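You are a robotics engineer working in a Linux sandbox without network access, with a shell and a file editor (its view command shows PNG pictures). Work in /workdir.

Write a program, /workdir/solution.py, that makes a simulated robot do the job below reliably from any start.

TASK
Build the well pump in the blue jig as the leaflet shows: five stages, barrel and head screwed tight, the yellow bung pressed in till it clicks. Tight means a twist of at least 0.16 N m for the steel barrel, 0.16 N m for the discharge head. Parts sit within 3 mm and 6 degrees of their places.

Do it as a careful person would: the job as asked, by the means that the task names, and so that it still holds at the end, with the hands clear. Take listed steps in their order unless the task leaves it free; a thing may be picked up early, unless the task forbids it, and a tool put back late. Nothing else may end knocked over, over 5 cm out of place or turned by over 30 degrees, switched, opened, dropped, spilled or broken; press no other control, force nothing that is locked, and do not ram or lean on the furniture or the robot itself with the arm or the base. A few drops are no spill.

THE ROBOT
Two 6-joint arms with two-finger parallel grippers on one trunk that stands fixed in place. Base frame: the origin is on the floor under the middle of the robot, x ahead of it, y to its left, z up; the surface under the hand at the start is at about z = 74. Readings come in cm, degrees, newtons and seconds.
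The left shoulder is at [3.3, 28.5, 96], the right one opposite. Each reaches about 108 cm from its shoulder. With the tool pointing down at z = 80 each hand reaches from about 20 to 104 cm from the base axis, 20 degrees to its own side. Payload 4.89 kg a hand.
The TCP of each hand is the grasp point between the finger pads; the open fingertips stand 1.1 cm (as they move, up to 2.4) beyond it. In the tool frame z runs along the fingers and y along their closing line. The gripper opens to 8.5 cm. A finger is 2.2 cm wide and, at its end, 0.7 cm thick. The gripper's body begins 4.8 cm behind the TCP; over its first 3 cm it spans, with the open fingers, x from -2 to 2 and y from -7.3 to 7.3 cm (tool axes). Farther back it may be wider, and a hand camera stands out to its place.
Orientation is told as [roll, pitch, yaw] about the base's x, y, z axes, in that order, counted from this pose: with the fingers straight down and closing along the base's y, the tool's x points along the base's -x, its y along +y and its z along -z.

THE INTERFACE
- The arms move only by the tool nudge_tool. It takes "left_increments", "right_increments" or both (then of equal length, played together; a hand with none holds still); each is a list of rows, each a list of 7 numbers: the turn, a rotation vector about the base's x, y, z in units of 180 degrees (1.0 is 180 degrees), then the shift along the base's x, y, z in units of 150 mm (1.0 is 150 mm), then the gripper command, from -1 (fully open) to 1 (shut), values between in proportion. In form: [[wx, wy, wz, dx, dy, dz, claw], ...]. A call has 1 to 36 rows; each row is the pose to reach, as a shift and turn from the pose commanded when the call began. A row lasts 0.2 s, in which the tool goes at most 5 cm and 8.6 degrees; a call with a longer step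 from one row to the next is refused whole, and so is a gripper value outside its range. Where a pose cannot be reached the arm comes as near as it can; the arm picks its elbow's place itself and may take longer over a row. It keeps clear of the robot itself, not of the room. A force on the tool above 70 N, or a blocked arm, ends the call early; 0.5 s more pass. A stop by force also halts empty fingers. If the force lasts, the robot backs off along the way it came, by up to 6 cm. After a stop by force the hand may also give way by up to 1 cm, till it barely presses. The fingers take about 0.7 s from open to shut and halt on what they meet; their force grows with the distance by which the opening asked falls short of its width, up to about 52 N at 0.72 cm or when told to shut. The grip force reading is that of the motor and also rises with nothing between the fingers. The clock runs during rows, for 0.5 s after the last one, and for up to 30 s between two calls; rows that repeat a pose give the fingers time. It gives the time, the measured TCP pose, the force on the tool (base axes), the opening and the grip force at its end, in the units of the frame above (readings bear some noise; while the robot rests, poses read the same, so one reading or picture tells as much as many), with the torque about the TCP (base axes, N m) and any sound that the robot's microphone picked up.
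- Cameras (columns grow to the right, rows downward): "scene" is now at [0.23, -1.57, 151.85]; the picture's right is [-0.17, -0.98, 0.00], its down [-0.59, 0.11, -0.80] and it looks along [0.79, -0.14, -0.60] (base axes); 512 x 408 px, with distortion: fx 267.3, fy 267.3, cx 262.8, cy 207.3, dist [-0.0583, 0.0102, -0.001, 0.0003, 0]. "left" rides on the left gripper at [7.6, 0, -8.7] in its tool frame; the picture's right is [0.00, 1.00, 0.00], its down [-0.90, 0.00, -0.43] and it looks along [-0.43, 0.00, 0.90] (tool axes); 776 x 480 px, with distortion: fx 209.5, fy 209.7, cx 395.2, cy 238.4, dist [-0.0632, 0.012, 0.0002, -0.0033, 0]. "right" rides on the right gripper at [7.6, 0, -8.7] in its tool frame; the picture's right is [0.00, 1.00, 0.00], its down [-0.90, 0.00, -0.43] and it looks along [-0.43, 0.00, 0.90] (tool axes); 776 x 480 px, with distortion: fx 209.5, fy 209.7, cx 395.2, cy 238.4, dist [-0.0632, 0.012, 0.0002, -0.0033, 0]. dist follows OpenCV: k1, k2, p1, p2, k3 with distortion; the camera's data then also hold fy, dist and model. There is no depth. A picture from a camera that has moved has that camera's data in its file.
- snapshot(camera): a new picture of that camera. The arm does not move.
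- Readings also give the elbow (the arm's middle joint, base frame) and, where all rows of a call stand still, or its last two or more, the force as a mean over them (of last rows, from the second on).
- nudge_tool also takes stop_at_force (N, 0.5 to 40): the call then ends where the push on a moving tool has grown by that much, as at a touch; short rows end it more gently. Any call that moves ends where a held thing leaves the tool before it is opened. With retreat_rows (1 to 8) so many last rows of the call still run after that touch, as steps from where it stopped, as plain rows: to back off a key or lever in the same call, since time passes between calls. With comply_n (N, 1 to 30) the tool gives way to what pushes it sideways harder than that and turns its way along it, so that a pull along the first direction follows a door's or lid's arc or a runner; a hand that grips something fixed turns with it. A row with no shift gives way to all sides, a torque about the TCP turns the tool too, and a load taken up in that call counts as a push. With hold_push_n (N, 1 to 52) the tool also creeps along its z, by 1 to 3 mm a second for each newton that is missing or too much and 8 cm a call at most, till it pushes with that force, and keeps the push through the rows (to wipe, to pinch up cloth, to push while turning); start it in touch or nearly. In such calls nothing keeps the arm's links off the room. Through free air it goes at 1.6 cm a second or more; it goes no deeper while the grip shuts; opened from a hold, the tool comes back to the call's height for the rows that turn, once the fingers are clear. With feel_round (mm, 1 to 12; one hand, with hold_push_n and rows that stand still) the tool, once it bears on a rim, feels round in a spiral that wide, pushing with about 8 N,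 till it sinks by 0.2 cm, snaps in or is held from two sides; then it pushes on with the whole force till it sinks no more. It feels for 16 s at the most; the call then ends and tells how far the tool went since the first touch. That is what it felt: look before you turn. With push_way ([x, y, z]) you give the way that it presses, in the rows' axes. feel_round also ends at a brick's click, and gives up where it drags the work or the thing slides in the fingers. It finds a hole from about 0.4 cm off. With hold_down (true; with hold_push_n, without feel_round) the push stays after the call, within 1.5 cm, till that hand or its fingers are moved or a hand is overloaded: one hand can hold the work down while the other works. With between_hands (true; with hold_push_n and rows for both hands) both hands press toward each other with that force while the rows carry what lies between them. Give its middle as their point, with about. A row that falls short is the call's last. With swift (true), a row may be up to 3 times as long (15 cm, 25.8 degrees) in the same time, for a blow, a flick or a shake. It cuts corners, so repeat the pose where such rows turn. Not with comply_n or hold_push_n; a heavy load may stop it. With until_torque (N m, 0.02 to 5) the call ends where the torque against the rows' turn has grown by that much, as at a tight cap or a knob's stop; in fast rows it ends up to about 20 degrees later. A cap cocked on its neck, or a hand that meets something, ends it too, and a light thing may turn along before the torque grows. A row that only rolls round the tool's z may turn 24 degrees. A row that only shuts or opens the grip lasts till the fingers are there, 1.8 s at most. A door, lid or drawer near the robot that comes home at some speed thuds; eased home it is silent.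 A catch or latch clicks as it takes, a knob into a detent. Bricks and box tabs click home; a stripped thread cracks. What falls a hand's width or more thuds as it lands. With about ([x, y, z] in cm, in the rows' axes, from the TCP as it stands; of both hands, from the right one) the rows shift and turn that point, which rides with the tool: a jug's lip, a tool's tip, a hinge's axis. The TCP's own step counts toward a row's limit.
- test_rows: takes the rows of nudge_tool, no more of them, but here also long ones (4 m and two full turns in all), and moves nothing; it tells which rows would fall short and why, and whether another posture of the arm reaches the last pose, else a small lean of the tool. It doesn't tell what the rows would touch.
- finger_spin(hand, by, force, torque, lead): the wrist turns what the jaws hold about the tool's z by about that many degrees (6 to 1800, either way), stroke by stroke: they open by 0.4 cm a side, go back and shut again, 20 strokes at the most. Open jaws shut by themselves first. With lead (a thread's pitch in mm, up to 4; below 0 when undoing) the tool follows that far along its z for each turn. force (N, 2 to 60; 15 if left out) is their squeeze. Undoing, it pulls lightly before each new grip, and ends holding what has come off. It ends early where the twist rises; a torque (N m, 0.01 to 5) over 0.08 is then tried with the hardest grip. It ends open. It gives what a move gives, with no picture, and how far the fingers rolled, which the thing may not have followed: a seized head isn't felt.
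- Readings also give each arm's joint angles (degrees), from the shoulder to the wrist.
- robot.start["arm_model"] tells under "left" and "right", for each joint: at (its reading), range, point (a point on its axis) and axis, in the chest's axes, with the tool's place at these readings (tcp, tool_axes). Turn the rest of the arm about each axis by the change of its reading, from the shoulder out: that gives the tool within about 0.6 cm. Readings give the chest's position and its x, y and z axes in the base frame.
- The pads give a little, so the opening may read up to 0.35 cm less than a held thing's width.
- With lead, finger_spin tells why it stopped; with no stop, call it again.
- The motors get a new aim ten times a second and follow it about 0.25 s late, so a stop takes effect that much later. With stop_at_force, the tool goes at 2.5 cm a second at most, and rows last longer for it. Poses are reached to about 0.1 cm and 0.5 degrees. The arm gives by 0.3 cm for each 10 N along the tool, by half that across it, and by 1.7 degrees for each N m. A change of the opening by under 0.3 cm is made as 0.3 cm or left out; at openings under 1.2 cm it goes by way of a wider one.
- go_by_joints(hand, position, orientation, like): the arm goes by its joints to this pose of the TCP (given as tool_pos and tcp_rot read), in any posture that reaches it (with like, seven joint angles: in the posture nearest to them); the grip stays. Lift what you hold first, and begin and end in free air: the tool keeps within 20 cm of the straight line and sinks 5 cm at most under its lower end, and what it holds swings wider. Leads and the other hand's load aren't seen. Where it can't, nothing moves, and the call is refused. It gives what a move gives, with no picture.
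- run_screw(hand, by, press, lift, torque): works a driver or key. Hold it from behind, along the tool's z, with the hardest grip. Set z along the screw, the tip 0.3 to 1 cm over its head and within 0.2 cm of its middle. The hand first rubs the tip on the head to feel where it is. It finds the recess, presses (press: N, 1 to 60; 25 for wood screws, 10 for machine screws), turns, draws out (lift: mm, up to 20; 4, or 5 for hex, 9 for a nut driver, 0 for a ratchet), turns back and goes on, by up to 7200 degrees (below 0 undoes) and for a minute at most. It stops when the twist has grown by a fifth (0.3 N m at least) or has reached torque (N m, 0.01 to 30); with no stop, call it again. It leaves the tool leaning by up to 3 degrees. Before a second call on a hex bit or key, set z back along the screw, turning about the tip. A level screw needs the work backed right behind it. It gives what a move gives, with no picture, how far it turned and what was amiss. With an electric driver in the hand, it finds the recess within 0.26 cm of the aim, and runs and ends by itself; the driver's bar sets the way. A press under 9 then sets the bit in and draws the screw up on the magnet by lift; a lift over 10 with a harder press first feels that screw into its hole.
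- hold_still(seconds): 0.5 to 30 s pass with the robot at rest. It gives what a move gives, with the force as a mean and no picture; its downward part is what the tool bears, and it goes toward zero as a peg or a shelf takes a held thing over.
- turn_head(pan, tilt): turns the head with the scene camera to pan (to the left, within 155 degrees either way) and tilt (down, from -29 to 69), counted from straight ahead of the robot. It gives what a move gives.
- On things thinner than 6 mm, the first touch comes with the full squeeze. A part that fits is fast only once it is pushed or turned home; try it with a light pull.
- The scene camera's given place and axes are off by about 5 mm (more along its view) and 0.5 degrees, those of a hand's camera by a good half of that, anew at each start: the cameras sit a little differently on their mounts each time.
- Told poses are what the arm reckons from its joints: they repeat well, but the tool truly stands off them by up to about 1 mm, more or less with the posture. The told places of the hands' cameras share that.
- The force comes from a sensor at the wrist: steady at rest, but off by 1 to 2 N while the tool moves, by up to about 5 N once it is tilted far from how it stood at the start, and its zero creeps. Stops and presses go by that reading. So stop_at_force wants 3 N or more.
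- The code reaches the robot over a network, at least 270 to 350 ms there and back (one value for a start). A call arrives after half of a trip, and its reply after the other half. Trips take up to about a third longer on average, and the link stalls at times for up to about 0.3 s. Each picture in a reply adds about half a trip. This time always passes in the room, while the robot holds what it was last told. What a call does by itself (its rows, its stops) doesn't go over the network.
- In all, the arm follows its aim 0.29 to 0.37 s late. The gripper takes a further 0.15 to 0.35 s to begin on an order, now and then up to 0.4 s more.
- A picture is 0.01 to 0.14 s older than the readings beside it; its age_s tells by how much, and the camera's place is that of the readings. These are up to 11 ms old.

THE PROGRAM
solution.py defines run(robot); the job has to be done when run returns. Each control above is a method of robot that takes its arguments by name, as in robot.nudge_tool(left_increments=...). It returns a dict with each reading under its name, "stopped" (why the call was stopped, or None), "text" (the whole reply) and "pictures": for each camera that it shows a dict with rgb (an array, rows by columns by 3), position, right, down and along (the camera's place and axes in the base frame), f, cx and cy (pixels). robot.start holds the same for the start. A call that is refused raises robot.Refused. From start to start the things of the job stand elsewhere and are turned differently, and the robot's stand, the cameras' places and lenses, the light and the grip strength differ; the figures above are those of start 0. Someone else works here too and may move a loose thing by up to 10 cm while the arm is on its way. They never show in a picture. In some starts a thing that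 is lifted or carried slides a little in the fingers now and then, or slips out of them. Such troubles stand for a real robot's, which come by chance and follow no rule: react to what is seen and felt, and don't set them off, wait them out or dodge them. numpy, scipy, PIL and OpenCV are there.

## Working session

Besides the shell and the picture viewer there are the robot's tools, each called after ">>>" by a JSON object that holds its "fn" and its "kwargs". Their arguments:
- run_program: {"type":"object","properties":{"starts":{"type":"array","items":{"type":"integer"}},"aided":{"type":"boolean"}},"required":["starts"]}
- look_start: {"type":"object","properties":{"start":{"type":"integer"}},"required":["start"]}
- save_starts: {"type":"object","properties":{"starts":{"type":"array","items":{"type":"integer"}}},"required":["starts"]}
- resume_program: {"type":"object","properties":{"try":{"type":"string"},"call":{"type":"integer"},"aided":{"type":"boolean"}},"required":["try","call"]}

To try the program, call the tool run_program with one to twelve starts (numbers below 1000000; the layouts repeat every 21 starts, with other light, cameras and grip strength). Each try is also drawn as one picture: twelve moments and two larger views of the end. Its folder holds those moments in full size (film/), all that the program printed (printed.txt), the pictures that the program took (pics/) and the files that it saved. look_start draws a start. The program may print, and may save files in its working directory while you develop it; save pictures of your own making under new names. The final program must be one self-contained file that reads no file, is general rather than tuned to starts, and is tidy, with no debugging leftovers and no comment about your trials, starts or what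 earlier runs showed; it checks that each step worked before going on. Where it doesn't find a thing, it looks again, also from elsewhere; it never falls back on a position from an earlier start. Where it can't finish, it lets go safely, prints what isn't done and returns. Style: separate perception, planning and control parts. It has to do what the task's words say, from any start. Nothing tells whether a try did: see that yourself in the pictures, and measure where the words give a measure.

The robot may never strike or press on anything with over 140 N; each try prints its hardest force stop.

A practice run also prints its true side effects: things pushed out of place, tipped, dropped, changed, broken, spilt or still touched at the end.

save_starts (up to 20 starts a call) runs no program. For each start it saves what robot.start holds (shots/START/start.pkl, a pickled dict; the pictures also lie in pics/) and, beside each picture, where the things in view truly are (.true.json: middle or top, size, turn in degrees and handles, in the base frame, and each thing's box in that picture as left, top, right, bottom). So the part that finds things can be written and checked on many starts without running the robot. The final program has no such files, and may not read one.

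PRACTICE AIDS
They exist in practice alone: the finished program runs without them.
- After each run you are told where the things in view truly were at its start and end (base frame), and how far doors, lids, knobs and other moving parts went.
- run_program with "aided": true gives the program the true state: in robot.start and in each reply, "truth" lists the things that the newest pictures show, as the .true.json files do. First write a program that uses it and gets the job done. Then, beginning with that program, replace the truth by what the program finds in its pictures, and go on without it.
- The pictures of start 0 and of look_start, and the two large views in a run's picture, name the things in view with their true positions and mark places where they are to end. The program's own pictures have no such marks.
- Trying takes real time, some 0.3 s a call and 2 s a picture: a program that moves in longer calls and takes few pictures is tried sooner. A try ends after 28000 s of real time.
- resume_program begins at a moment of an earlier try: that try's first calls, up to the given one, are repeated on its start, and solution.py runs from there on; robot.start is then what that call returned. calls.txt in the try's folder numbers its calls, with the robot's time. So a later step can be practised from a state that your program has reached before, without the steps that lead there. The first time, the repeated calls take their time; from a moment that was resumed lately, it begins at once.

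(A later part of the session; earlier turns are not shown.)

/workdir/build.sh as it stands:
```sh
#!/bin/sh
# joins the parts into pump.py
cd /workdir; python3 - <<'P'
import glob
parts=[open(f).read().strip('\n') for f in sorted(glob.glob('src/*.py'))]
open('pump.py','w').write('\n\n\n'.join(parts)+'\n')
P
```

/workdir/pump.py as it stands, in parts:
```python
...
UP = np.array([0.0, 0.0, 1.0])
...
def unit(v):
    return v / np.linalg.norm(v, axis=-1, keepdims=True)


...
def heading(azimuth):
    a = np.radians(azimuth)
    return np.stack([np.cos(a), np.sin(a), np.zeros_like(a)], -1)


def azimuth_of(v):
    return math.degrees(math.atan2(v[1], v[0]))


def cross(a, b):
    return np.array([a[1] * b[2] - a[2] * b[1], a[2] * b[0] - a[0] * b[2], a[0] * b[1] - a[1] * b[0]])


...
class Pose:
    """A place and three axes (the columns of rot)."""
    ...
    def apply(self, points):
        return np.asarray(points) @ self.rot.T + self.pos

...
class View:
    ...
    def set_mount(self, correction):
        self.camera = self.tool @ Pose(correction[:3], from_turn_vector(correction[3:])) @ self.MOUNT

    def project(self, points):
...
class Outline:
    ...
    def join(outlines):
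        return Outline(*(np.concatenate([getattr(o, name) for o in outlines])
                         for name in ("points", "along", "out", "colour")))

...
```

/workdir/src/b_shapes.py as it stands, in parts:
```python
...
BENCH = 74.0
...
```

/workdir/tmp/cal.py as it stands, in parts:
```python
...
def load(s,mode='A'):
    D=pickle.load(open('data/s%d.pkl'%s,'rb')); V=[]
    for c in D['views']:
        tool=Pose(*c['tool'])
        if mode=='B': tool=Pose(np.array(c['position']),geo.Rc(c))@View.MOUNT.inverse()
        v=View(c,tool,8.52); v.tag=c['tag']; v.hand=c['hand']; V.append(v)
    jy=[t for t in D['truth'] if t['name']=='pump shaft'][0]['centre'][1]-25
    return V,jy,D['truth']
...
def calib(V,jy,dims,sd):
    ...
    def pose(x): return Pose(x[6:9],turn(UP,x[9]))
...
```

```bash
cd /workdir; cat >> src/b_shapes.py <<'E'


RED, GREEN, BLUE = np.eye(3)


@dataclass(frozen=True)
class Kind:
    """A round part, standing upright; heights count from its foot.

    cues: rings (colour class, radius, height, least share) by which it is found.
    edges: circles (radius, height, colour mix that falls outward, side) by which it is measured;
    a side of "far" or "near" keeps only the arc that is on the silhouette.
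    """
    name: str
    count: int
    radius: float
    height: float
    cues: tuple
    edges: tuple
    grip_width: float = 0.0
    grip_height: float = 0.0
    grip_inset: float = 0.45


HOUSING = Kind("suction housing", 1, 3.9, 5.2,
               (("grey", 1.9, 5.2, 0.8), ("thing", 2.5, 5.0, 0.8), ("thing", 2.4, 1.0, 0.8), ("bench", 5.0, 2.0, 0.5)),
               ((2.76, 5.0, RED, ""), (1.11, 5.2, -RED, "")), 5.5, 3.0)
BAND = Kind("strainer band", 1, 3.0, 2.0,
            (("thing", 2.9, 2.0, 0.55), ("bench", 1.7, 1.2, 0.7), ("bench", 3.9, 1.2, 0.6)),
            ((3.0, 2.0, RED, ""), (2.77, 2.0, -RED, "")), 6.0, 0.4)
IMPELLER = Kind("impeller", 5, 2.2, 1.6,
                (("pale", 1.7, 0.85, 0.85), ("bench", 3.0, 0.6, 0.6), ("shade", 0.2, 1.6, 0.4)),
                ((2.21, 0.85, RED, ""), (1.18, 0.85, -RED, ""), (0.8, 1.6, RED, "")), 4.4, 0.12, 0.18)
DIFFUSER = Kind("diffuser", 5, 2.75, 1.95,
                (("black", 2.3, 1.8, 0.8), ("black", 1.5, 1.7, 0.8), ("bench", 3.7, 1.0, 0.6)),
                ((2.75, 1.6, -GREEN, "far"), (2.75, 0.0, -GREEN, "near")), 5.5, 0.25, 0.35)
BUSH = Kind("bronze bush", 1, 0.75, 1.4,
            (("warm", 0.58, 1.4, 0.7), ("shade", 0.1, 1.4, 0.4), ("bench", 1.6, 0.8, 0.75)),
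            ((0.69, 1.4, RED, ""), (0.45, 1.4, -RED, "")), 1.5, 0.35, 0.3)
SEAT = Kind("valve seat", 1, 2.75, 2.0,
            (("blue", 2.2, 1.2, 0.85), ("bench", 3.6, 0.7, 0.6)),
            ((2.74, 1.2, BLUE - RED, "far"), (2.72, 1.2, BLUE, "near"), (1.67, 1.2, -BLUE, ""), (0.77, 2.0, -BLUE, "")),
            5.5, 0.2, 0.3)
POPPET = Kind("valve poppet", 1, 2.0, 1.9,
              (("red", 1.6, 0.5, 0.85), ("red", 0.6, 1.9, 0.85), ("bench", 2.9, 0.6, 0.6)),
              ((2.0, 0.4, RED - GREEN, "far"), (2.0, 0.0, RED - GREEN, "near"), (1.25, 1.9, RED, "")), 2.7, 0.65, 0.35)
SPRING = Kind("valve spring", 1, 1.65, 1.7,
              (("thing", 1.57, 0.9, 0.45), ("bench", 0.6, 0.9, 0.7), ("bench", 2.6, 0.9, 0.7)),
              ((1.65, 1.65, RED, "far"), (1.65, 0.1, RED, "near"), (1.48, 1.65, -RED, "near"), (1.48, 0.1, -RED, "far")),
              3.3, 0.15, 0.3)
HEAD = Kind("discharge head", 1, 3.0, 4.3,
            (("warm", 1.8, 4.3, 0.8), ("brass", 2.7, 2.2, 0.5), ("shade", 0.8, 4.3, 0.7), ("bench", 4.2, 2.0, 0.5)),
            ((1.38, 4.3, -RED, ""), (3.0, 2.15, RED - GREEN, "far")), 4.5, 2.7)
BUNG = Kind("yellow bung", 1, 1.85, 2.0,
            (("brass", 1.4, 0.8, 0.85), ("brass", 0.4, 2.0, 0.85), ("bench", 2.7, 0.8, 0.6)),
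            ((1.84, 0.76, RED - BLUE, "far"), (1.84, 0.76, RED, "near"), (0.97, 2.0, RED, "")), 2.0, 0.95, 0.35)
STAND = Kind("shaft stand", 1, 3.3, 3.0,
             (("pale", 1.7, 3.0, 0.7), ("pale", 2.2, 3.0, 0.7), ("bench", 4.3, 2.0, 0.5)), ())
JIG = Kind("jig", 1, 8.0, 1.8,
           (("blue", 4.7, 0.8, 0.85), ("blue", 2.0, 0.8, 0.85), ("bench", 8.6, 0.5, 0.45)), ())
BARREL = Kind("steel barrel", 1, 3.0, 13.0, (), ((3.0, 13.0, RED, ""), (2.8, 13.0, -RED, "")), 6.0, 10.5)
ROUND_THINGS = (JIG, STAND, HOUSING, HEAD, DIFFUSER, SEAT, IMPELLER, POPPET, BUNG, BAND, SPRING, BUSH)


@dataclass(eq=False)
class Thing:
    """A thing on the bench; the pose is that of its foot, with z along its axis."""
    kind: Kind
    pose: Pose
    score: float = 1.0

    @property
    def middle(self):
        return self.pose.apply(UP * self.kind.height / 2)
E
cat > src/c2_detect.py <<'E'
def ramp(value, low, high):
    return np.clip((value - low) / (high - low), 0, 1)


def colour_classes(view):
    """Maps, from 0 to 1, of how each pixel's colour compares with that of the bench's green mat."""
    logs = np.log(cv2.GaussianBlur(view.rgb, (0, 0), 0.6) + 8)
    tone = np.stack([logs[..., 0] - logs[..., 1], logs[..., 2] - logs[..., 1], logs[..., 1]], -1)
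    greenish = (tone[..., 0] < -0.2) & (tone[..., 1] < -0.04) & (tone[..., 2] > 4.0) & (view.clear > 0)
    if greenish.sum() > 500:
        tone -= np.median(tone[greenish], 0)
    red, blue, light = tone[..., 0], tone[..., 1], tone[..., 2]
    thing = ramp(np.hypot(red - 0.03, blue), 0.11, 0.25)
    warm = ramp(red, 0.15, 0.28) * ramp(red, 0.9, 0.75)
    neutral = warm * ramp(red - blue, 0.55, 0.4)
    return {"thing": thing, "bench": 1 - thing, "warm": warm * ramp(light, -0.75, -0.5),
            "grey": neutral * ramp(light, -0.6, -0.4), "pale": neutral * ramp(light, -0.15, 0.1),
            "black": warm * ramp(light, -0.35, -0.55), "shade": ramp(light, 0.1, -0.3),
            "blue": ramp(blue - red, 0.2, 0.45), "red": ramp(red, 0.65, 0.85),
            "brass": warm * ramp(red - blue, 0.35, 0.6)}


class BenchMap:
    """A grid over part of the bench on which things are looked for, in one or more views."""
    CELL = 0.3

    def __init__(self, views, low, high):
        xs, ys = (np.arange(a, b, self.CELL, dtype=np.float32) for a, b in zip(low, high))
        x, y = np.meshgrid(xs, ys, indexing="ij")
        self.cells = np.stack([x, y, np.full_like(x, BENCH)], -1)
        self.views = views
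        self.classes = [colour_classes(view) for view in views]
        self.pixels = {}

    def layer(self, index, name, height):
        """A colour class, as it looks on the level plane at that height; zero where it is hidden."""
        view = self.views[index]
        if (index, height) not in self.pixels:
            pixels = view.project(self.cells + UP * height).astype(np.float32)
            self.pixels[index, height] = pixels, cv2.remap(view.clear, pixels, None, cv2.INTER_LINEAR)
        pixels, clear = self.pixels[index, height]
        return cv2.remap(self.classes[index][name], pixels, None, cv2.INTER_LINEAR) * clear, clear

    def kernel(self, points):
        half = math.ceil(np.abs(points).max() / self.CELL) + 1
        spots = points / self.CELL + half
        kernel = np.histogram2d(*spots.T, bins=2 * half + 1, range=[[-0.5, 2 * half + 0.5]] * 2)[0]
        return (kernel / kernel.sum()).astype(np.float32)

    def score(self, cues):
        """How well each cell fits cues (colour class, points round it, height, least share), over all views."""
        total, weights = 0.0, 1e-3
        kernels = [self.kernel(points) for _, points, _, _ in cues]
        for index, view in enumerate(self.views):
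            fit, weight = 1.0, unit(view.camera.pos - self.cells)[..., 2] ** 6
            for (name, _, height, least), kernel in zip(cues, kernels):
                shown, clear = (cv2.filter2D(m, -1, kernel) for m in self.layer(index, name, height))
                share = shown / np.maximum(clear, 1e-3)
                fit = fit * ramp(share, 0.4 * least, least) * (0.85 + 0.15 * share)
                weight = weight * ramp(clear, 0.5, 0.9)
            total, weights = total + fit * weight, weights + weight
        return total / np.maximum(weights, 0.05)

    def candidates(self, kind, floor=0.3):
        """Places where a thing of this kind may be, best first."""
        if kind is BARREL:
            return self._lying_barrels(floor)
        ring = heading(np.arange(0, 360, 3.0))[:, :2]
        score = self.score([(name, ring * radius, height, least) for name, radius, height, least in kind.cues])
        score = cv2.GaussianBlur(score, (0, 0), 0.7)
        peaks = np.argwhere((score > floor) & (score == ndimage.maximum_filter(score, int(2 * kind.radius / self.CELL))))
        things = [Thing(kind, Pose(self.cells[tuple(p)].astype(float)), float(score[tuple(p)])) for p in peaks]
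        return sorted(things, key=lambda t: -t.score)

    def _lying_barrels(self, floor):
        def patch(lengths, widths, angle):
            u, v = np.meshgrid(lengths, widths)
            return (u.reshape(-1, 1) * heading(angle) + v.reshape(-1, 1) * heading(angle + 90))[:, :2]

        half, radius, best = BARREL.height / 2, BARREL.radius, []
        length, width = np.arange(-half + 0.3, half, 0.2), np.arange(-1.2, 1.3, 0.2)
        for angle in np.arange(0, 180, 10.0):
            score = self.score([("warm", patch(length, width, angle), 2 * radius - 0.2, 0.95),
                                ("bench", patch(length, [-radius - 1.0, radius + 1.0], angle), radius, 0.85),
                                ("bench", patch([-half - 2.0, half + 2.0], width, angle), radius, 0.3)])
            cell = np.unravel_index(np.argmax(score), score.shape)
            axis = heading(angle)
            rot = np.column_stack([UP, cross(axis, UP), axis])
            best.append(Thing(BARREL, Pose(self.cells[cell] + UP * radius - axis * half, rot), float(score[cell])))
        return [t for t in [max(best, key=lambda t: t.score)] if t.score > floor]
E
./build.sh; cat > tmp/det.py <<'E'
import sys,time,os; sys.path.insert(0,'/workdir/tmp')
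from cal import *
def loadc(s):
    V,jy,T=load(s); f='data/m%d.npy'%s
    if not os.path.exists(f): np.save(f,[calib([v for v in V if v.hand==h and v.tag=='calib'],jy,[5.14,6.16,2.93,1],.02)[0][:6] for h in ('left','right')])
    M=np.load(f)
    for v in V: v.set_mount(M[int(v.hand=='right')])
    return V,jy,T
if __name__=='__main__':
  for s in (0,1,2,3,4,5,6,7,8,9,21,28):
    V,jy,T=loadc(s); t0=time.time()
    B=BenchMap([v for v in V if v.tag=='survey'],(56,-75),(118,75)); out=[]
    for k in ROUND_THINGS+(BARREL,):
        C=B.candidates(k,.15); tr=[np.array(t['centre'][:2]) for t in T if t['name'].split()[-1]==k.name.split()[-1]]
        err=max([min([np.linalg.norm(c.middle[:2]-p) for c in C[:k.count]] or [99]) for p in tr] or [0])
        out.append('%s %s|%s%s'%(k.name.split()[-1][:4],'%.2f'%C[k.count-1].score if len(C)>=k.count else 'MISS','%.2f'%C[k.count].score if len(C)>k.count else '-',' E%.1f'%err if err>.5 else ''))
    print(s,'%.1fs'%(time.time()-t0),'  '.join(out),C[0].middle.round(1) if C else '',round(azimuth_of(C[0].pose.axis)) if C else '')
E
python3 tmp/det.py
```

```text
0 9.7s jig 0.99|-  stan 0.89|0.77  hous 0.95|0.73  head 0.83|0.82  diff 0.87|0.58  seat 0.99|0.70  impe 0.84|0.33  popp 0.95|-  bung 0.99|0.49  band 0.75|0.67  spri 0.80|0.58  bush 0.57|0.53 E40.2  barr 0.82|- [ 93.2 -27.6  77. ] 100
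1 9.3s jig 1.00|-  stan 0.93|0.72  hous 0.95|0.63  head 0.84|0.75  diff 0.91|0.66  seat 0.97|0.72  impe 0.88|0.23  popp 0.88|-  bung 0.97|0.42  band 0.87|0.67  spri 0.84|0.58  bush 0.66|0.50  barr 0.92|- [ 86.9 -28.5  77. ] 80
2 9.1s jig 0.99|-  stan 0.91|0.76  hous 0.94|0.81  head 0.93|0.83  diff 0.84|0.54  seat 0.99|0.74  impe 0.90|0.19  popp 0.96|-  bung 0.99|0.45  band 0.77|0.66  spri 0.54|0.53  bush 0.63|0.62  barr 0.69|- [98. -6. 77.] 40
3 9.4s jig 1.00|-  stan 0.91|0.77  hous 0.97|0.75  head 0.82|0.74  diff 0.87|0.55  seat 0.97|0.74  impe 0.90|0.20  popp 0.97|-  bung 0.97|0.43  band 0.69|0.66 E25.4  spri 0.88|0.72  bush 0.58|0.55 E25.7  barr 0.45|- [104.3   3.   77. ] 60
4 9.4s jig 0.98|-  stan 0.93|0.76  hous 0.94|0.79  head 0.92|0.77  diff 0.85|0.67 E0.5  seat 0.98|0.70  impe 0.91|0.16  popp 0.97|-  bung 0.97|0.55  band 0.87|0.66  spri 0.82|0.70  bush 0.62|0.58  barr 0.97|- [ 72.2 -28.2  77. ] 30
5 9.3s jig 0.99|-  stan 0.91|0.77  hous 0.90|0.80  head 0.81|0.81  diff 0.69|0.58 E0.6  seat 0.98|0.73  impe 0.74|0.24  popp 0.95|-  bung 0.99|0.44  band 0.82|0.66  spri 0.86|0.54  bush 0.53|0.51  barr 0.84|- [ 79.1 -44.1  77. ] 10
6 9.3s jig 0.99|-  stan 0.91|0.87  hous 0.88|0.87  head 0.85|0.83  diff 0.89|0.88 E31.3  seat 0.97|0.69  impe 0.88|0.38  popp 0.95|-  bung 0.97|0.53  band 0.71|0.66  spri 0.84|0.53  bush 0.47|0.40  barr 0.92|- [ 72.8 -59.1  77. ] 130
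7 8.9s jig 0.99|-  stan 0.92|0.85  hous 0.96|0.71  head 0.94|0.82  diff 0.76|0.32 E0.9  seat 0.99|0.73  impe 0.49|0.18 E0.9  popp 0.98|-  bung 0.99|0.48  band 0.92|0.65  spri 0.82|0.61  bush 0.72|0.57  barr 0.78|- [ 97.4 -34.2  77. ] 130
8 9.2s jig 0.99|-  stan 0.92|0.78  hous 0.97|0.79  head 0.95|0.75  diff 0.84|0.68  seat 0.97|0.65  impe 0.91|0.21  popp 0.96|-  bung 0.99|0.48  band 0.66|0.65 E83.0  spri 0.85|0.64  bush 0.61|0.50  barr 0.79|- [ 78.5 -18.6  77. ] 170
9 9.2s jig 1.00|-  stan 0.91|0.78  hous 0.91|0.77  head 0.93|0.81  diff 0.90|0.61  seat 0.96|0.75  impe 0.92|0.19  popp 0.98|-  bung 0.98|0.45  band 0.79|0.66  spri 0.93|0.55  bush 0.54|0.51 E17.8  barr 0.50|- [ 99.5 -34.8  77. ] 100
21 9.3s jig 0.99|-  stan 0.91|0.71  hous 0.96|0.75  head 0.83|0.81  diff 0.93|0.56  seat 0.99|0.69  impe 0.83|0.32  popp 0.98|-  bung 0.98|0.48  band 0.80|0.66  spri 0.75|0.57  bush 0.55|0.54 E18.7  barr 0.77|- [ 93.5 -27.6  77. ] 100
28 9.3s jig 0.99|-  stan 0.92|0.84  hous 0.95|0.74  head 0.87|0.82  diff 0.79|0.55 E0.6  seat 0.99|0.72  impe 0.60|0.20 E0.9  popp 0.98|-  bung 0.98|0.44  band 0.73|0.65  spri 0.79|0.53  bush 0.56|0.54  barr 0.78|- [ 97.4 -34.2  77. ] 130
```

```bash
cd /workdir; ls; cat build.sh; wc -l src/*.py; cat src/a_base.py src/b_shapes.py
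```

```text
__pycache__
build.sh
data
dev.py
geo.py
kin.py
pics
pump.py
runs
shots
solution.py
src
start0
tmp
#!/bin/sh
# joins the parts into pump.py
cd /workdir; python3 - <<'P'
import glob
parts=[open(f).read().strip('\n') for f in sorted(glob.glob('src/*.py'))]
open('pump.py','w').write('\n\n\n'.join(parts)+'\n')
P
   94 src/a_base.py
  105 src/b_shapes.py
  139 src/c1_view.py
   90 src/c2_detect.py
   56 src/d_kin.py
   68 src/f_arm.py
  552 total
"""Builds the well pump in the blue jig.

Units are cm, degrees and newtons; places are in the robot's base frame.
The file has five parts: geometry, the parts' shapes, perception, planning and control.
"""
import math
import re
from dataclasses import dataclass, field

import cv2
import numpy as np
from scipy import ndimage
from scipy.optimize import least_squares
from scipy.spatial.transform import Rotation

# ======================================================================================
# Geometry
# ======================================================================================

UP = np.array([0.0, 0.0, 1.0])
TOOL_DOWN = np.diag([-1.0, 1.0, -1.0])


class Trouble(Exception):
    """A step that could not be done."""


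def unit(v):
    return v / np.linalg.norm(v, axis=-1, keepdims=True)


def wrap(angle, period=360.0):
    return (angle + period / 2) % period - period / 2


def heading(azimuth):
    a = np.radians(azimuth)
    return np.stack([np.cos(a), np.sin(a), np.zeros_like(a)], -1)


def azimuth_of(v):
    return math.degrees(math.atan2(v[1], v[0]))


def cross(a, b):
    return np.array([a[1] * b[2] - a[2] * b[1], a[2] * b[0] - a[0] * b[2], a[0] * b[1] - a[1] * b[0]])


def turn(axis, angle):
    """The matrix of a turn about an axis."""
    return cv2.Rodrigues(unit(np.asarray(axis, float)) * math.radians(angle))[0]


def turn_vector(rot):
    return Rotation.from_matrix(rot).as_rotvec(degrees=True)


def from_turn_vector(vector):
    return cv2.Rodrigues(np.radians(np.asarray(vector, float)))[0]


def angle_about(a, b, axis):
    return math.degrees(math.atan2(cross(a, b) @ axis, a @ b - (a @ axis) * (b @ axis)))


def leaning(azimuth, lean):
    """Tool axes: fingers down, leaning so that they point toward the azimuth, camera on top."""
    return turn(UP, azimuth) @ turn([0, 1, 0], -lean) @ turn(UP, 180) @ TOOL_DOWN


@dataclass(frozen=True)
class Pose:
    """A place and three axes (the columns of rot)."""
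    pos: np.ndarray
    rot: np.ndarray = field(default_factory=lambda: np.eye(3))

    def __matmul__(self, other):
        return Pose(self.apply(other.pos), self.rot @ other.rot)

    def apply(self, points):
        return np.asarray(points) @ self.rot.T + self.pos

    def inverse(self):
        return Pose(-self.rot.T @ self.pos, self.rot.T)

    def shifted(self, shift):
        return Pose(self.pos + shift, self.rot)

    def turned(self, rot, about):
        return Pose(about + rot @ (self.pos - about), rot @ self.rot)

    @property
    def axis(self):
        return self.rot[:, 2]
# ======================================================================================
# Shapes of the gripper and of the work
# ======================================================================================

BENCH = 74.0
PAD_HALF_WIDTH = 1.1


def tip_length(gap):
    """How far the fingertips stand beyond the TCP at this opening."""
    return float(np.interp(gap, [0, 1.5, 3.3, 4.4, 5.5, 6.0, 7.0, 8.5], [2.36, 2.38, 2.27, 2.14, 1.95, 1.84, 1.54, 1.03]))


def slab(half_width, section):
    """Corners of a solid that has this (y, z) section and reaches half_width to either side in x."""
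    return np.array([[side * half_width, y, z] for side in (-1, 1) for y, z in section])


def gripper_solids(gap):
    """Convex solids, by their corners in tool axes, that cover the fingers and the palm."""
    pad, tip = gap / 2, tip_length(gap)
    solids = [slab(2.0, [(-2.4, -4.8), (2.4, -4.8), (4.2, -7.5), (4.2, -9.0), (-4.2, -9.0), (-4.2, -7.5)])]
    for mirror in ([1, 1, 1], [1, -1, 1]):
        solids.append(slab(PAD_HALF_WIDTH, [(pad, tip), (pad + 0.75, tip), (pad + 1.4, tip - 3.9), (pad, tip - 3.9)]) * mirror)
        solids.append(slab(1.95, [(pad + 0.2, tip - 3.9), (pad + 2.9, tip - 3.9), (7.3, -9.0), (0.5, -8.0)]) * mirror)
    return solids


def rectangle(half_x, half_y, height):
    return np.array([[half_x, half_y, height], [-half_x, half_y, height],
                     [-half_x, -half_y, height], [half_x, -half_y, height]])


RED, GREEN, BLUE = np.eye(3)


@dataclass(frozen=True)
class Kind:
    """A round part, standing upright; heights count from its foot.

    cues: rings (colour class, radius, height, least share) by which it is found.
    edges: circles (radius, height, colour mix that falls outward, side) by which it is measured;
    a side of "far" or "near" keeps only the arc that is on the silhouette.
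    """
    name: str
    count: int
    radius: float
    height: float
    cues: tuple
    edges: tuple
    grip_width: float = 0.0
    grip_height: float = 0.0
    grip_inset: float = 0.45


HOUSING = Kind("suction housing", 1, 3.9, 5.2,
               (("grey", 1.9, 5.2, 0.8), ("thing", 2.5, 5.0, 0.8), ("thing", 2.4, 1.0, 0.8), ("bench", 5.0, 2.0, 0.5)),
               ((2.76, 5.0, RED, ""), (1.11, 5.2, -RED, "")), 5.5, 3.0)
BAND = Kind("strainer band", 1, 3.0, 2.0,
            (("thing", 2.9, 2.0, 0.55), ("bench", 1.7, 1.2, 0.7), ("bench", 3.9, 1.2, 0.6)),
            ((3.0, 2.0, RED, ""), (2.77, 2.0, -RED, "")), 6.0, 0.4)
IMPELLER = Kind("impeller", 5, 2.2, 1.6,
                (("pale", 1.7, 0.85, 0.85), ("bench", 3.0, 0.6, 0.6), ("shade", 0.2, 1.6, 0.4)),
                ((2.21, 0.85, RED, ""), (1.18, 0.85, -RED, ""), (0.8, 1.6, RED, "")), 4.4, 0.12, 0.18)
DIFFUSER = Kind("diffuser", 5, 2.75, 1.95,
                (("black", 2.3, 1.8, 0.8), ("black", 1.5, 1.7, 0.8), ("bench", 3.7, 1.0, 0.6)),
                ((2.75, 1.6, -GREEN, "far"), (2.75, 0.0, -GREEN, "near")), 5.5, 0.25, 0.35)
BUSH = Kind("bronze bush", 1, 0.75, 1.4,
            (("warm", 0.58, 1.4, 0.7), ("shade", 0.1, 1.4, 0.4), ("bench", 1.6, 0.8, 0.75)),
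            ((0.69, 1.4, RED, ""), (0.45, 1.4, -RED, "")), 1.5, 0.35, 0.3)
SEAT = Kind("valve seat", 1, 2.75, 2.0,
            (("blue", 2.2, 1.2, 0.85), ("bench", 3.6, 0.7, 0.6)),
            ((2.74, 1.2, BLUE - RED, "far"), (2.72, 1.2, BLUE, "near"), (1.67, 1.2, -BLUE, ""), (0.77, 2.0, -BLUE, "")),
            5.5, 0.2, 0.3)
POPPET = Kind("valve poppet", 1, 2.0, 1.9,
              (("red", 1.6, 0.5, 0.85), ("red", 0.6, 1.9, 0.85), ("bench", 2.9, 0.6, 0.6)),
              ((2.0, 0.4, RED - GREEN, "far"), (2.0, 0.0, RED - GREEN, "near"), (1.25, 1.9, RED, "")), 2.7, 0.65, 0.35)
SPRING = Kind("valve spring", 1, 1.65, 1.7,
              (("thing", 1.57, 0.9, 0.45), ("bench", 0.6, 0.9, 0.7), ("bench", 2.6, 0.9, 0.7)),
              ((1.65, 1.65, RED, "far"), (1.65, 0.1, RED, "near"), (1.48, 1.65, -RED, "near"), (1.48, 0.1, -RED, "far")),
              3.3, 0.15, 0.3)
HEAD = Kind("discharge head", 1, 3.0, 4.3,
            (("warm", 1.8, 4.3, 0.8), ("brass", 2.7, 2.2, 0.5), ("shade", 0.8, 4.3, 0.7), ("bench", 4.2, 2.0, 0.5)),
            ((1.38, 4.3, -RED, ""), (3.0, 2.15, RED - GREEN, "far")), 4.5, 2.7)
BUNG = Kind("yellow bung", 1, 1.85, 2.0,
            (("brass", 1.4, 0.8, 0.85), ("brass", 0.4, 2.0, 0.85), ("bench", 2.7, 0.8, 0.6)),
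            ((1.84, 0.76, RED - BLUE, "far"), (1.84, 0.76, RED, "near"), (0.97, 2.0, RED, "")), 2.0, 0.95, 0.35)
STAND = Kind("shaft stand", 1, 3.3, 3.0,
             (("pale", 1.7, 3.0, 0.7), ("pale", 2.2, 3.0, 0.7), ("bench", 4.3, 2.0, 0.5)), ())
JIG = Kind("jig", 1, 8.0, 1.8,
           (("blue", 4.7, 0.8, 0.85), ("blue", 2.0, 0.8, 0.85), ("bench", 8.6, 0.5, 0.45)), ())
BARREL = Kind("steel barrel", 1, 3.0, 13.0, (), ((3.0, 13.0, RED, ""), (2.8, 13.0, -RED, "")), 6.0, 10.5)
ROUND_THINGS = (JIG, STAND, HOUSING, HEAD, DIFFUSER, SEAT, IMPELLER, POPPET, BUNG, BAND, SPRING, BUSH)


@dataclass(eq=False)
class Thing:
    """A thing on the bench; the pose is that of its foot, with z along its axis."""
    kind: Kind
    pose: Pose
    score: float = 1.0

    @property
    def middle(self):
        return self.pose.apply(UP * self.kind.height / 2)
```

```bash
cd /workdir; cat src/c1_view.py src/c2_detect.py
```

```text
# ======================================================================================
# Perception
# ======================================================================================


class View:
    """A picture of a hand camera, with the pose of the tool that it was taken from."""
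    MOUNT = Pose(np.array([7.6, 0.0, -8.7]), turn([0, 1, 0], -25.46) @ turn(UP, 90))

    def __init__(self, picture, tool, gap, mount=np.zeros(6)):
        self.rgb = picture["rgb"].astype(np.float32)
        self.focal = np.array([picture["f"], picture.get("fy", picture["f"])])
        self.centre = np.array([picture["cx"], picture["cy"]])
        self.dist = np.array(picture.get("dist", np.zeros(5)), float)
        self.tool, self.gap = tool, gap
        self.set_mount(mount)
        self.clear = self._clear_of_gripper()

    def set_mount(self, correction):
        self.camera = self.tool @ Pose(correction[:3], from_turn_vector(correction[3:])) @ self.MOUNT

    def project(self, points):
        local = (points - self.camera.pos) @ self.camera.rot
        depth = np.maximum(local[..., 2], 0.3 * np.linalg.norm(local, axis=-1))
        x, y = local[..., 0] / depth, local[..., 1] / depth
        k1, k2, p1, p2, k3 = self.dist
        r2 = x * x + y * y
        radial = 1 + r2 * (k1 + r2 * (k2 + r2 * k3))
        bent = np.stack([x * radial + 2 * p1 * x * y + p2 * (r2 + 2 * x * x),
                         y * radial + p1 * (r2 + 2 * y * y) + 2 * p2 * x * y], -1)
        return bent * self.focal + self.centre

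    @staticmethod
    def read(image, pixels):
        """The image's values at pixels of any array shape."""
        flat = np.asarray(pixels, np.float32).reshape(-1, 2)
        grid = np.pad(flat, ((0, -len(flat) % 512), (0, 0))).reshape(-1, 512, 2)
        values = cv2.remap(image, grid, None, cv2.INTER_LINEAR)
        return values.reshape(-1, *image.shape[2:])[:len(flat)].reshape(*pixels.shape[:-1], *image.shape[2:])

    def sees(self, pixels):
        return self.read(self.clear, pixels) > 0.99

    def _clear_of_gripper(self):
        mask = np.ones(self.rgb.shape[:2], np.float32)
        for solid in gripper_solids(self.gap):
            pixels = self.project(self.tool.apply(solid)).astype(np.float32)
            cv2.fillConvexPoly(mask, cv2.convexHull(pixels).round().astype(np.int32), 0.0)
        return cv2.erode(mask, np.ones((7, 7)), borderValue=0)


@dataclass
class Outline:
    """Edge points of a thing. Going `out` across an edge, the mix `colour` of red, green and blue falls."""
    points: np.ndarray
    along: np.ndarray
    out: np.ndarray
    colour: np.ndarray

    @staticmethod
    def join(outlines):
        return Outline(*(np.concatenate([getattr(o, name) for o in outlines])
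                         for name in ("points", "along", "out", "colour")))

    @staticmethod
    def circle(radius, height, colour, count=48):
        out = heading(np.arange(count) * 360.0 / count)
        return Outline(out * radius + UP * height, np.cross(UP, out), out, np.tile(colour, (count, 1)))

    @staticmethod
    def polygon(corners, colour, count=12, trim=0.08):
        """Corners run anticlockwise, seen from above."""
        share = np.linspace(trim, 1 - trim, count)[:, None]
        sides = []
        for a, b in zip(corners, np.roll(corners, -1, 0)):
            along = np.tile(unit(b - a), (count, 1))
            sides.append(Outline(a + share * (b - a), along, np.cross(along, UP), np.tile(colour, (count, 1))))
        return Outline.join(sides)

    def only(self, keep):
        return Outline(self.points[keep], self.along[keep], self.out[keep], self.colour[keep])

    def facing(self, eye):
        """The sine of the angle under which the wall below each edge point is seen from the eye."""
        return np.sum(unit(eye - self.points) * self.out, 1)

    def drawn(self, view, pose):
        """Pixels of the points and the outward normals in the picture."""
        pixels = view.project(pose.apply(self.points))
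        along = unit(view.project(pose.apply(self.points + 0.01 * self.along)) - pixels)
        out = view.project(pose.apply(self.points + 0.01 * self.out)) - pixels
        normals = along[:, ::-1] * [1, -1]
        return pixels, normals * np.sign(np.sum(normals * out, 1))[:, None]


def edge_strength(view, outline, pixels, normals):
    """The relative fall of each point's colour mix across the edge; pixels may have leading axes."""
    inner, outer = view.read(view.rgb, pixels - 0.9 * normals), view.read(view.rgb, pixels + 0.9 * normals)
    return np.sum((inner - outer) * outline.colour, -1)


def best_shift(view, outline, pose, reach):
    """The shift in the picture, up to reach pixels, that lays the outline best on edges."""
    pixels, normals = outline.drawn(view, pose)
    steps = np.arange(-math.ceil(reach), math.ceil(reach) + 1.0)
    shifts = np.stack(np.meshgrid(steps, steps), -1).reshape(-1, 2)
    shifts = shifts[np.linalg.norm(shifts, axis=1) <= reach + 0.5]
    spots = pixels + shifts[:, None]
    score = np.sum(np.tanh(edge_strength(view, outline, spots, normals) / 40) * view.sees(spots), 1)
    return shifts[np.argmax(score)]


def find_edges(view, outline, pose, reach, shift=0.0):
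    """Where the edges lie, within reach pixels of the outline: which points, their pixels and normals."""
    pixels, normals = outline.drawn(view, pose)
    offsets = np.arange(-reach - 0.5, reach + 0.51, 0.5)
    along = normals[:, ::-1] * [1, -1]
    spots = pixels + shift + offsets[:, None, None] * normals
    strength = sum(edge_strength(view, outline, spots + side * along, normals) for side in (-1, 0, 1)) / 3
    peak = np.argmax(strength * (1 - 0.3 * (offsets / offsets[-1]) ** 2)[:, None], 0)
    index, inner = np.arange(len(peak)), np.clip(peak, 1, len(offsets) - 2)
    before, top, after = (strength[inner + k, index] for k in (-1, 0, 1))
    fine = np.clip(0.5 * (before - after) / np.minimum(before - 2 * top + after, -1e-3), -1, 1)
    found = pixels + shift + (offsets[inner] + 0.5 * fine)[:, None] * normals
    good = (peak == inner) & (top > 7) & view.sees(found)
    return good, found[good], normals[good]


def robust_solve(residuals, start, sigma, middle=None):
    """Least squares on pixel residuals, with outliers faded out and a normal prior on each parameter."""
    x, middle = np.array(start, float), np.zeros(len(start)) if middle is None else middle
    for _ in range(4):
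        r = residuals(x)
        jacobian = np.stack([(residuals(x + 1e-3 * e) - r) / 1e-3 for e in np.eye(len(x))], 1)
        scale = max(0.45, 1.5 * np.median(np.abs(r))) if len(r) else 1.0
        weight = 1 / (1 + (r / scale) ** 2) ** 1.5
        normal = jacobian.T @ (jacobian * weight[:, None]) + np.diag(1 / np.square(sigma))
        x -= np.linalg.solve(normal, jacobian.T @ (weight * r) + (x - middle) / np.square(sigma))
    return x
def ramp(value, low, high):
    return np.clip((value - low) / (high - low), 0, 1)


def colour_classes(view):
    """Maps, from 0 to 1, of how each pixel's colour compares with that of the bench's green mat."""
    logs = np.log(cv2.GaussianBlur(view.rgb, (0, 0), 0.6) + 8)
    tone = np.stack([logs[..., 0] - logs[..., 1], logs[..., 2] - logs[..., 1], logs[..., 1]], -1)
    greenish = (tone[..., 0] < -0.2) & (tone[..., 1] < -0.04) & (tone[..., 2] > 4.0) & (view.clear > 0)
    if greenish.sum() > 500:
        tone -= np.median(tone[greenish], 0)
    red, blue, light = tone[..., 0], tone[..., 1], tone[..., 2]
    thing = ramp(np.hypot(red - 0.03, blue), 0.11, 0.25)
    warm = ramp(red, 0.15, 0.28) * ramp(red, 0.9, 0.75)
    neutral = warm * ramp(red - blue, 0.55, 0.4)
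    return {"thing": thing, "bench": 1 - thing, "warm": warm * ramp(light, -0.75, -0.5),
            "grey": neutral * ramp(light, -0.6, -0.4), "pale": neutral * ramp(light, -0.15, 0.1),
            "black": warm * ramp(light, -0.35, -0.55), "shade": ramp(light, 0.1, -0.3),
            "blue": ramp(blue - red, 0.2, 0.45), "red": ramp(red, 0.65, 0.85),
            "brass": warm * ramp(red - blue, 0.35, 0.6)}


class BenchMap:
    """A grid over part of the bench on which things are looked for, in one or more views."""
    CELL = 0.3

    def __init__(self, views, low, high):
        xs, ys = (np.arange(a, b, self.CELL, dtype=np.float32) for a, b in zip(low, high))
        x, y = np.meshgrid(xs, ys, indexing="ij")
        self.cells = np.stack([x, y, np.full_like(x, BENCH)], -1)
        self.views = views
        self.classes = [colour_classes(view) for view in views]
        self.pixels = {}

    def layer(self, index, name, height):
        """A colour class, as it looks on the level plane at that height; zero where it is hidden."""
        view = self.views[index]
        if (index, height) not in self.pixels:
            pixels = view.project(self.cells + UP * height).astype(np.float32)
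            self.pixels[index, height] = pixels, cv2.remap(view.clear, pixels, None, cv2.INTER_LINEAR)
        pixels, clear = self.pixels[index, height]
        return cv2.remap(self.classes[index][name], pixels, None, cv2.INTER_LINEAR) * clear, clear

    def kernel(self, points):
        half = math.ceil(np.abs(points).max() / self.CELL) + 1
        spots = points / self.CELL + half
        kernel = np.histogram2d(*spots.T, bins=2 * half + 1, range=[[-0.5, 2 * half + 0.5]] * 2)[0]
        return (kernel / kernel.sum()).astype(np.float32)

    def score(self, cues):
        """How well each cell fits cues (colour class, points round it, height, least share), over all views."""
        total, weights = 0.0, 1e-3
        kernels = [self.kernel(points) for _, points, _, _ in cues]
        for index, view in enumerate(self.views):
            fit, weight = 1.0, unit(view.camera.pos - self.cells)[..., 2] ** 6
            for (name, _, height, least), kernel in zip(cues, kernels):
                shown, clear = (cv2.filter2D(m, -1, kernel) for m in self.layer(index, name, height))
                share = shown / np.maximum(clear, 1e-3)
                fit = fit * ramp(share, 0.4 * least, least) * (0.85 + 0.15 * share)
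                weight = weight * ramp(clear, 0.5, 0.9)
            total, weights = total + fit * weight, weights + weight
        return total / np.maximum(weights, 0.05)

    def candidates(self, kind, floor=0.3):
        """Places where a thing of this kind may be, best first."""
        if kind is BARREL:
            return self._lying_barrels(floor)
        ring = heading(np.arange(0, 360, 3.0))[:, :2]
        score = self.score([(name, ring * radius, height, least) for name, radius, height, least in kind.cues])
        score = cv2.GaussianBlur(score, (0, 0), 0.7)
        peaks = np.argwhere((score > floor) & (score == ndimage.maximum_filter(score, int(2 * kind.radius / self.CELL))))
        things = [Thing(kind, Pose(self.cells[tuple(p)].astype(float)), float(score[tuple(p)])) for p in peaks]
        return sorted(things, key=lambda t: -t.score)

    def _lying_barrels(self, floor):
        def patch(lengths, widths, angle):
            u, v = np.meshgrid(lengths, widths)
            return (u.reshape(-1, 1) * heading(angle) + v.reshape(-1, 1) * heading(angle + 90))[:, :2]

        half, radius, best = BARREL.height / 2, BARREL.radius, []
        length, width = np.arange(-half + 0.3, half, 0.2), np.arange(-1.2, 1.3, 0.2)
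        for angle in np.arange(0, 180, 10.0):
            score = self.score([("warm", patch(length, width, angle), 2 * radius - 0.2, 0.95),
                                ("bench", patch(length, [-radius - 1.0, radius + 1.0], angle), radius, 0.85),
                                ("bench", patch([-half - 2.0, half + 2.0], width, angle), radius, 0.3)])
            cell = np.unravel_index(np.argmax(score), score.shape)
            axis = heading(angle)
            rot = np.column_stack([UP, cross(axis, UP), axis])
            best.append(Thing(BARREL, Pose(self.cells[cell] + UP * radius - axis * half, rot), float(score[cell])))
        return [t for t in [max(best, key=lambda t: t.score)] if t.score > floor]
```

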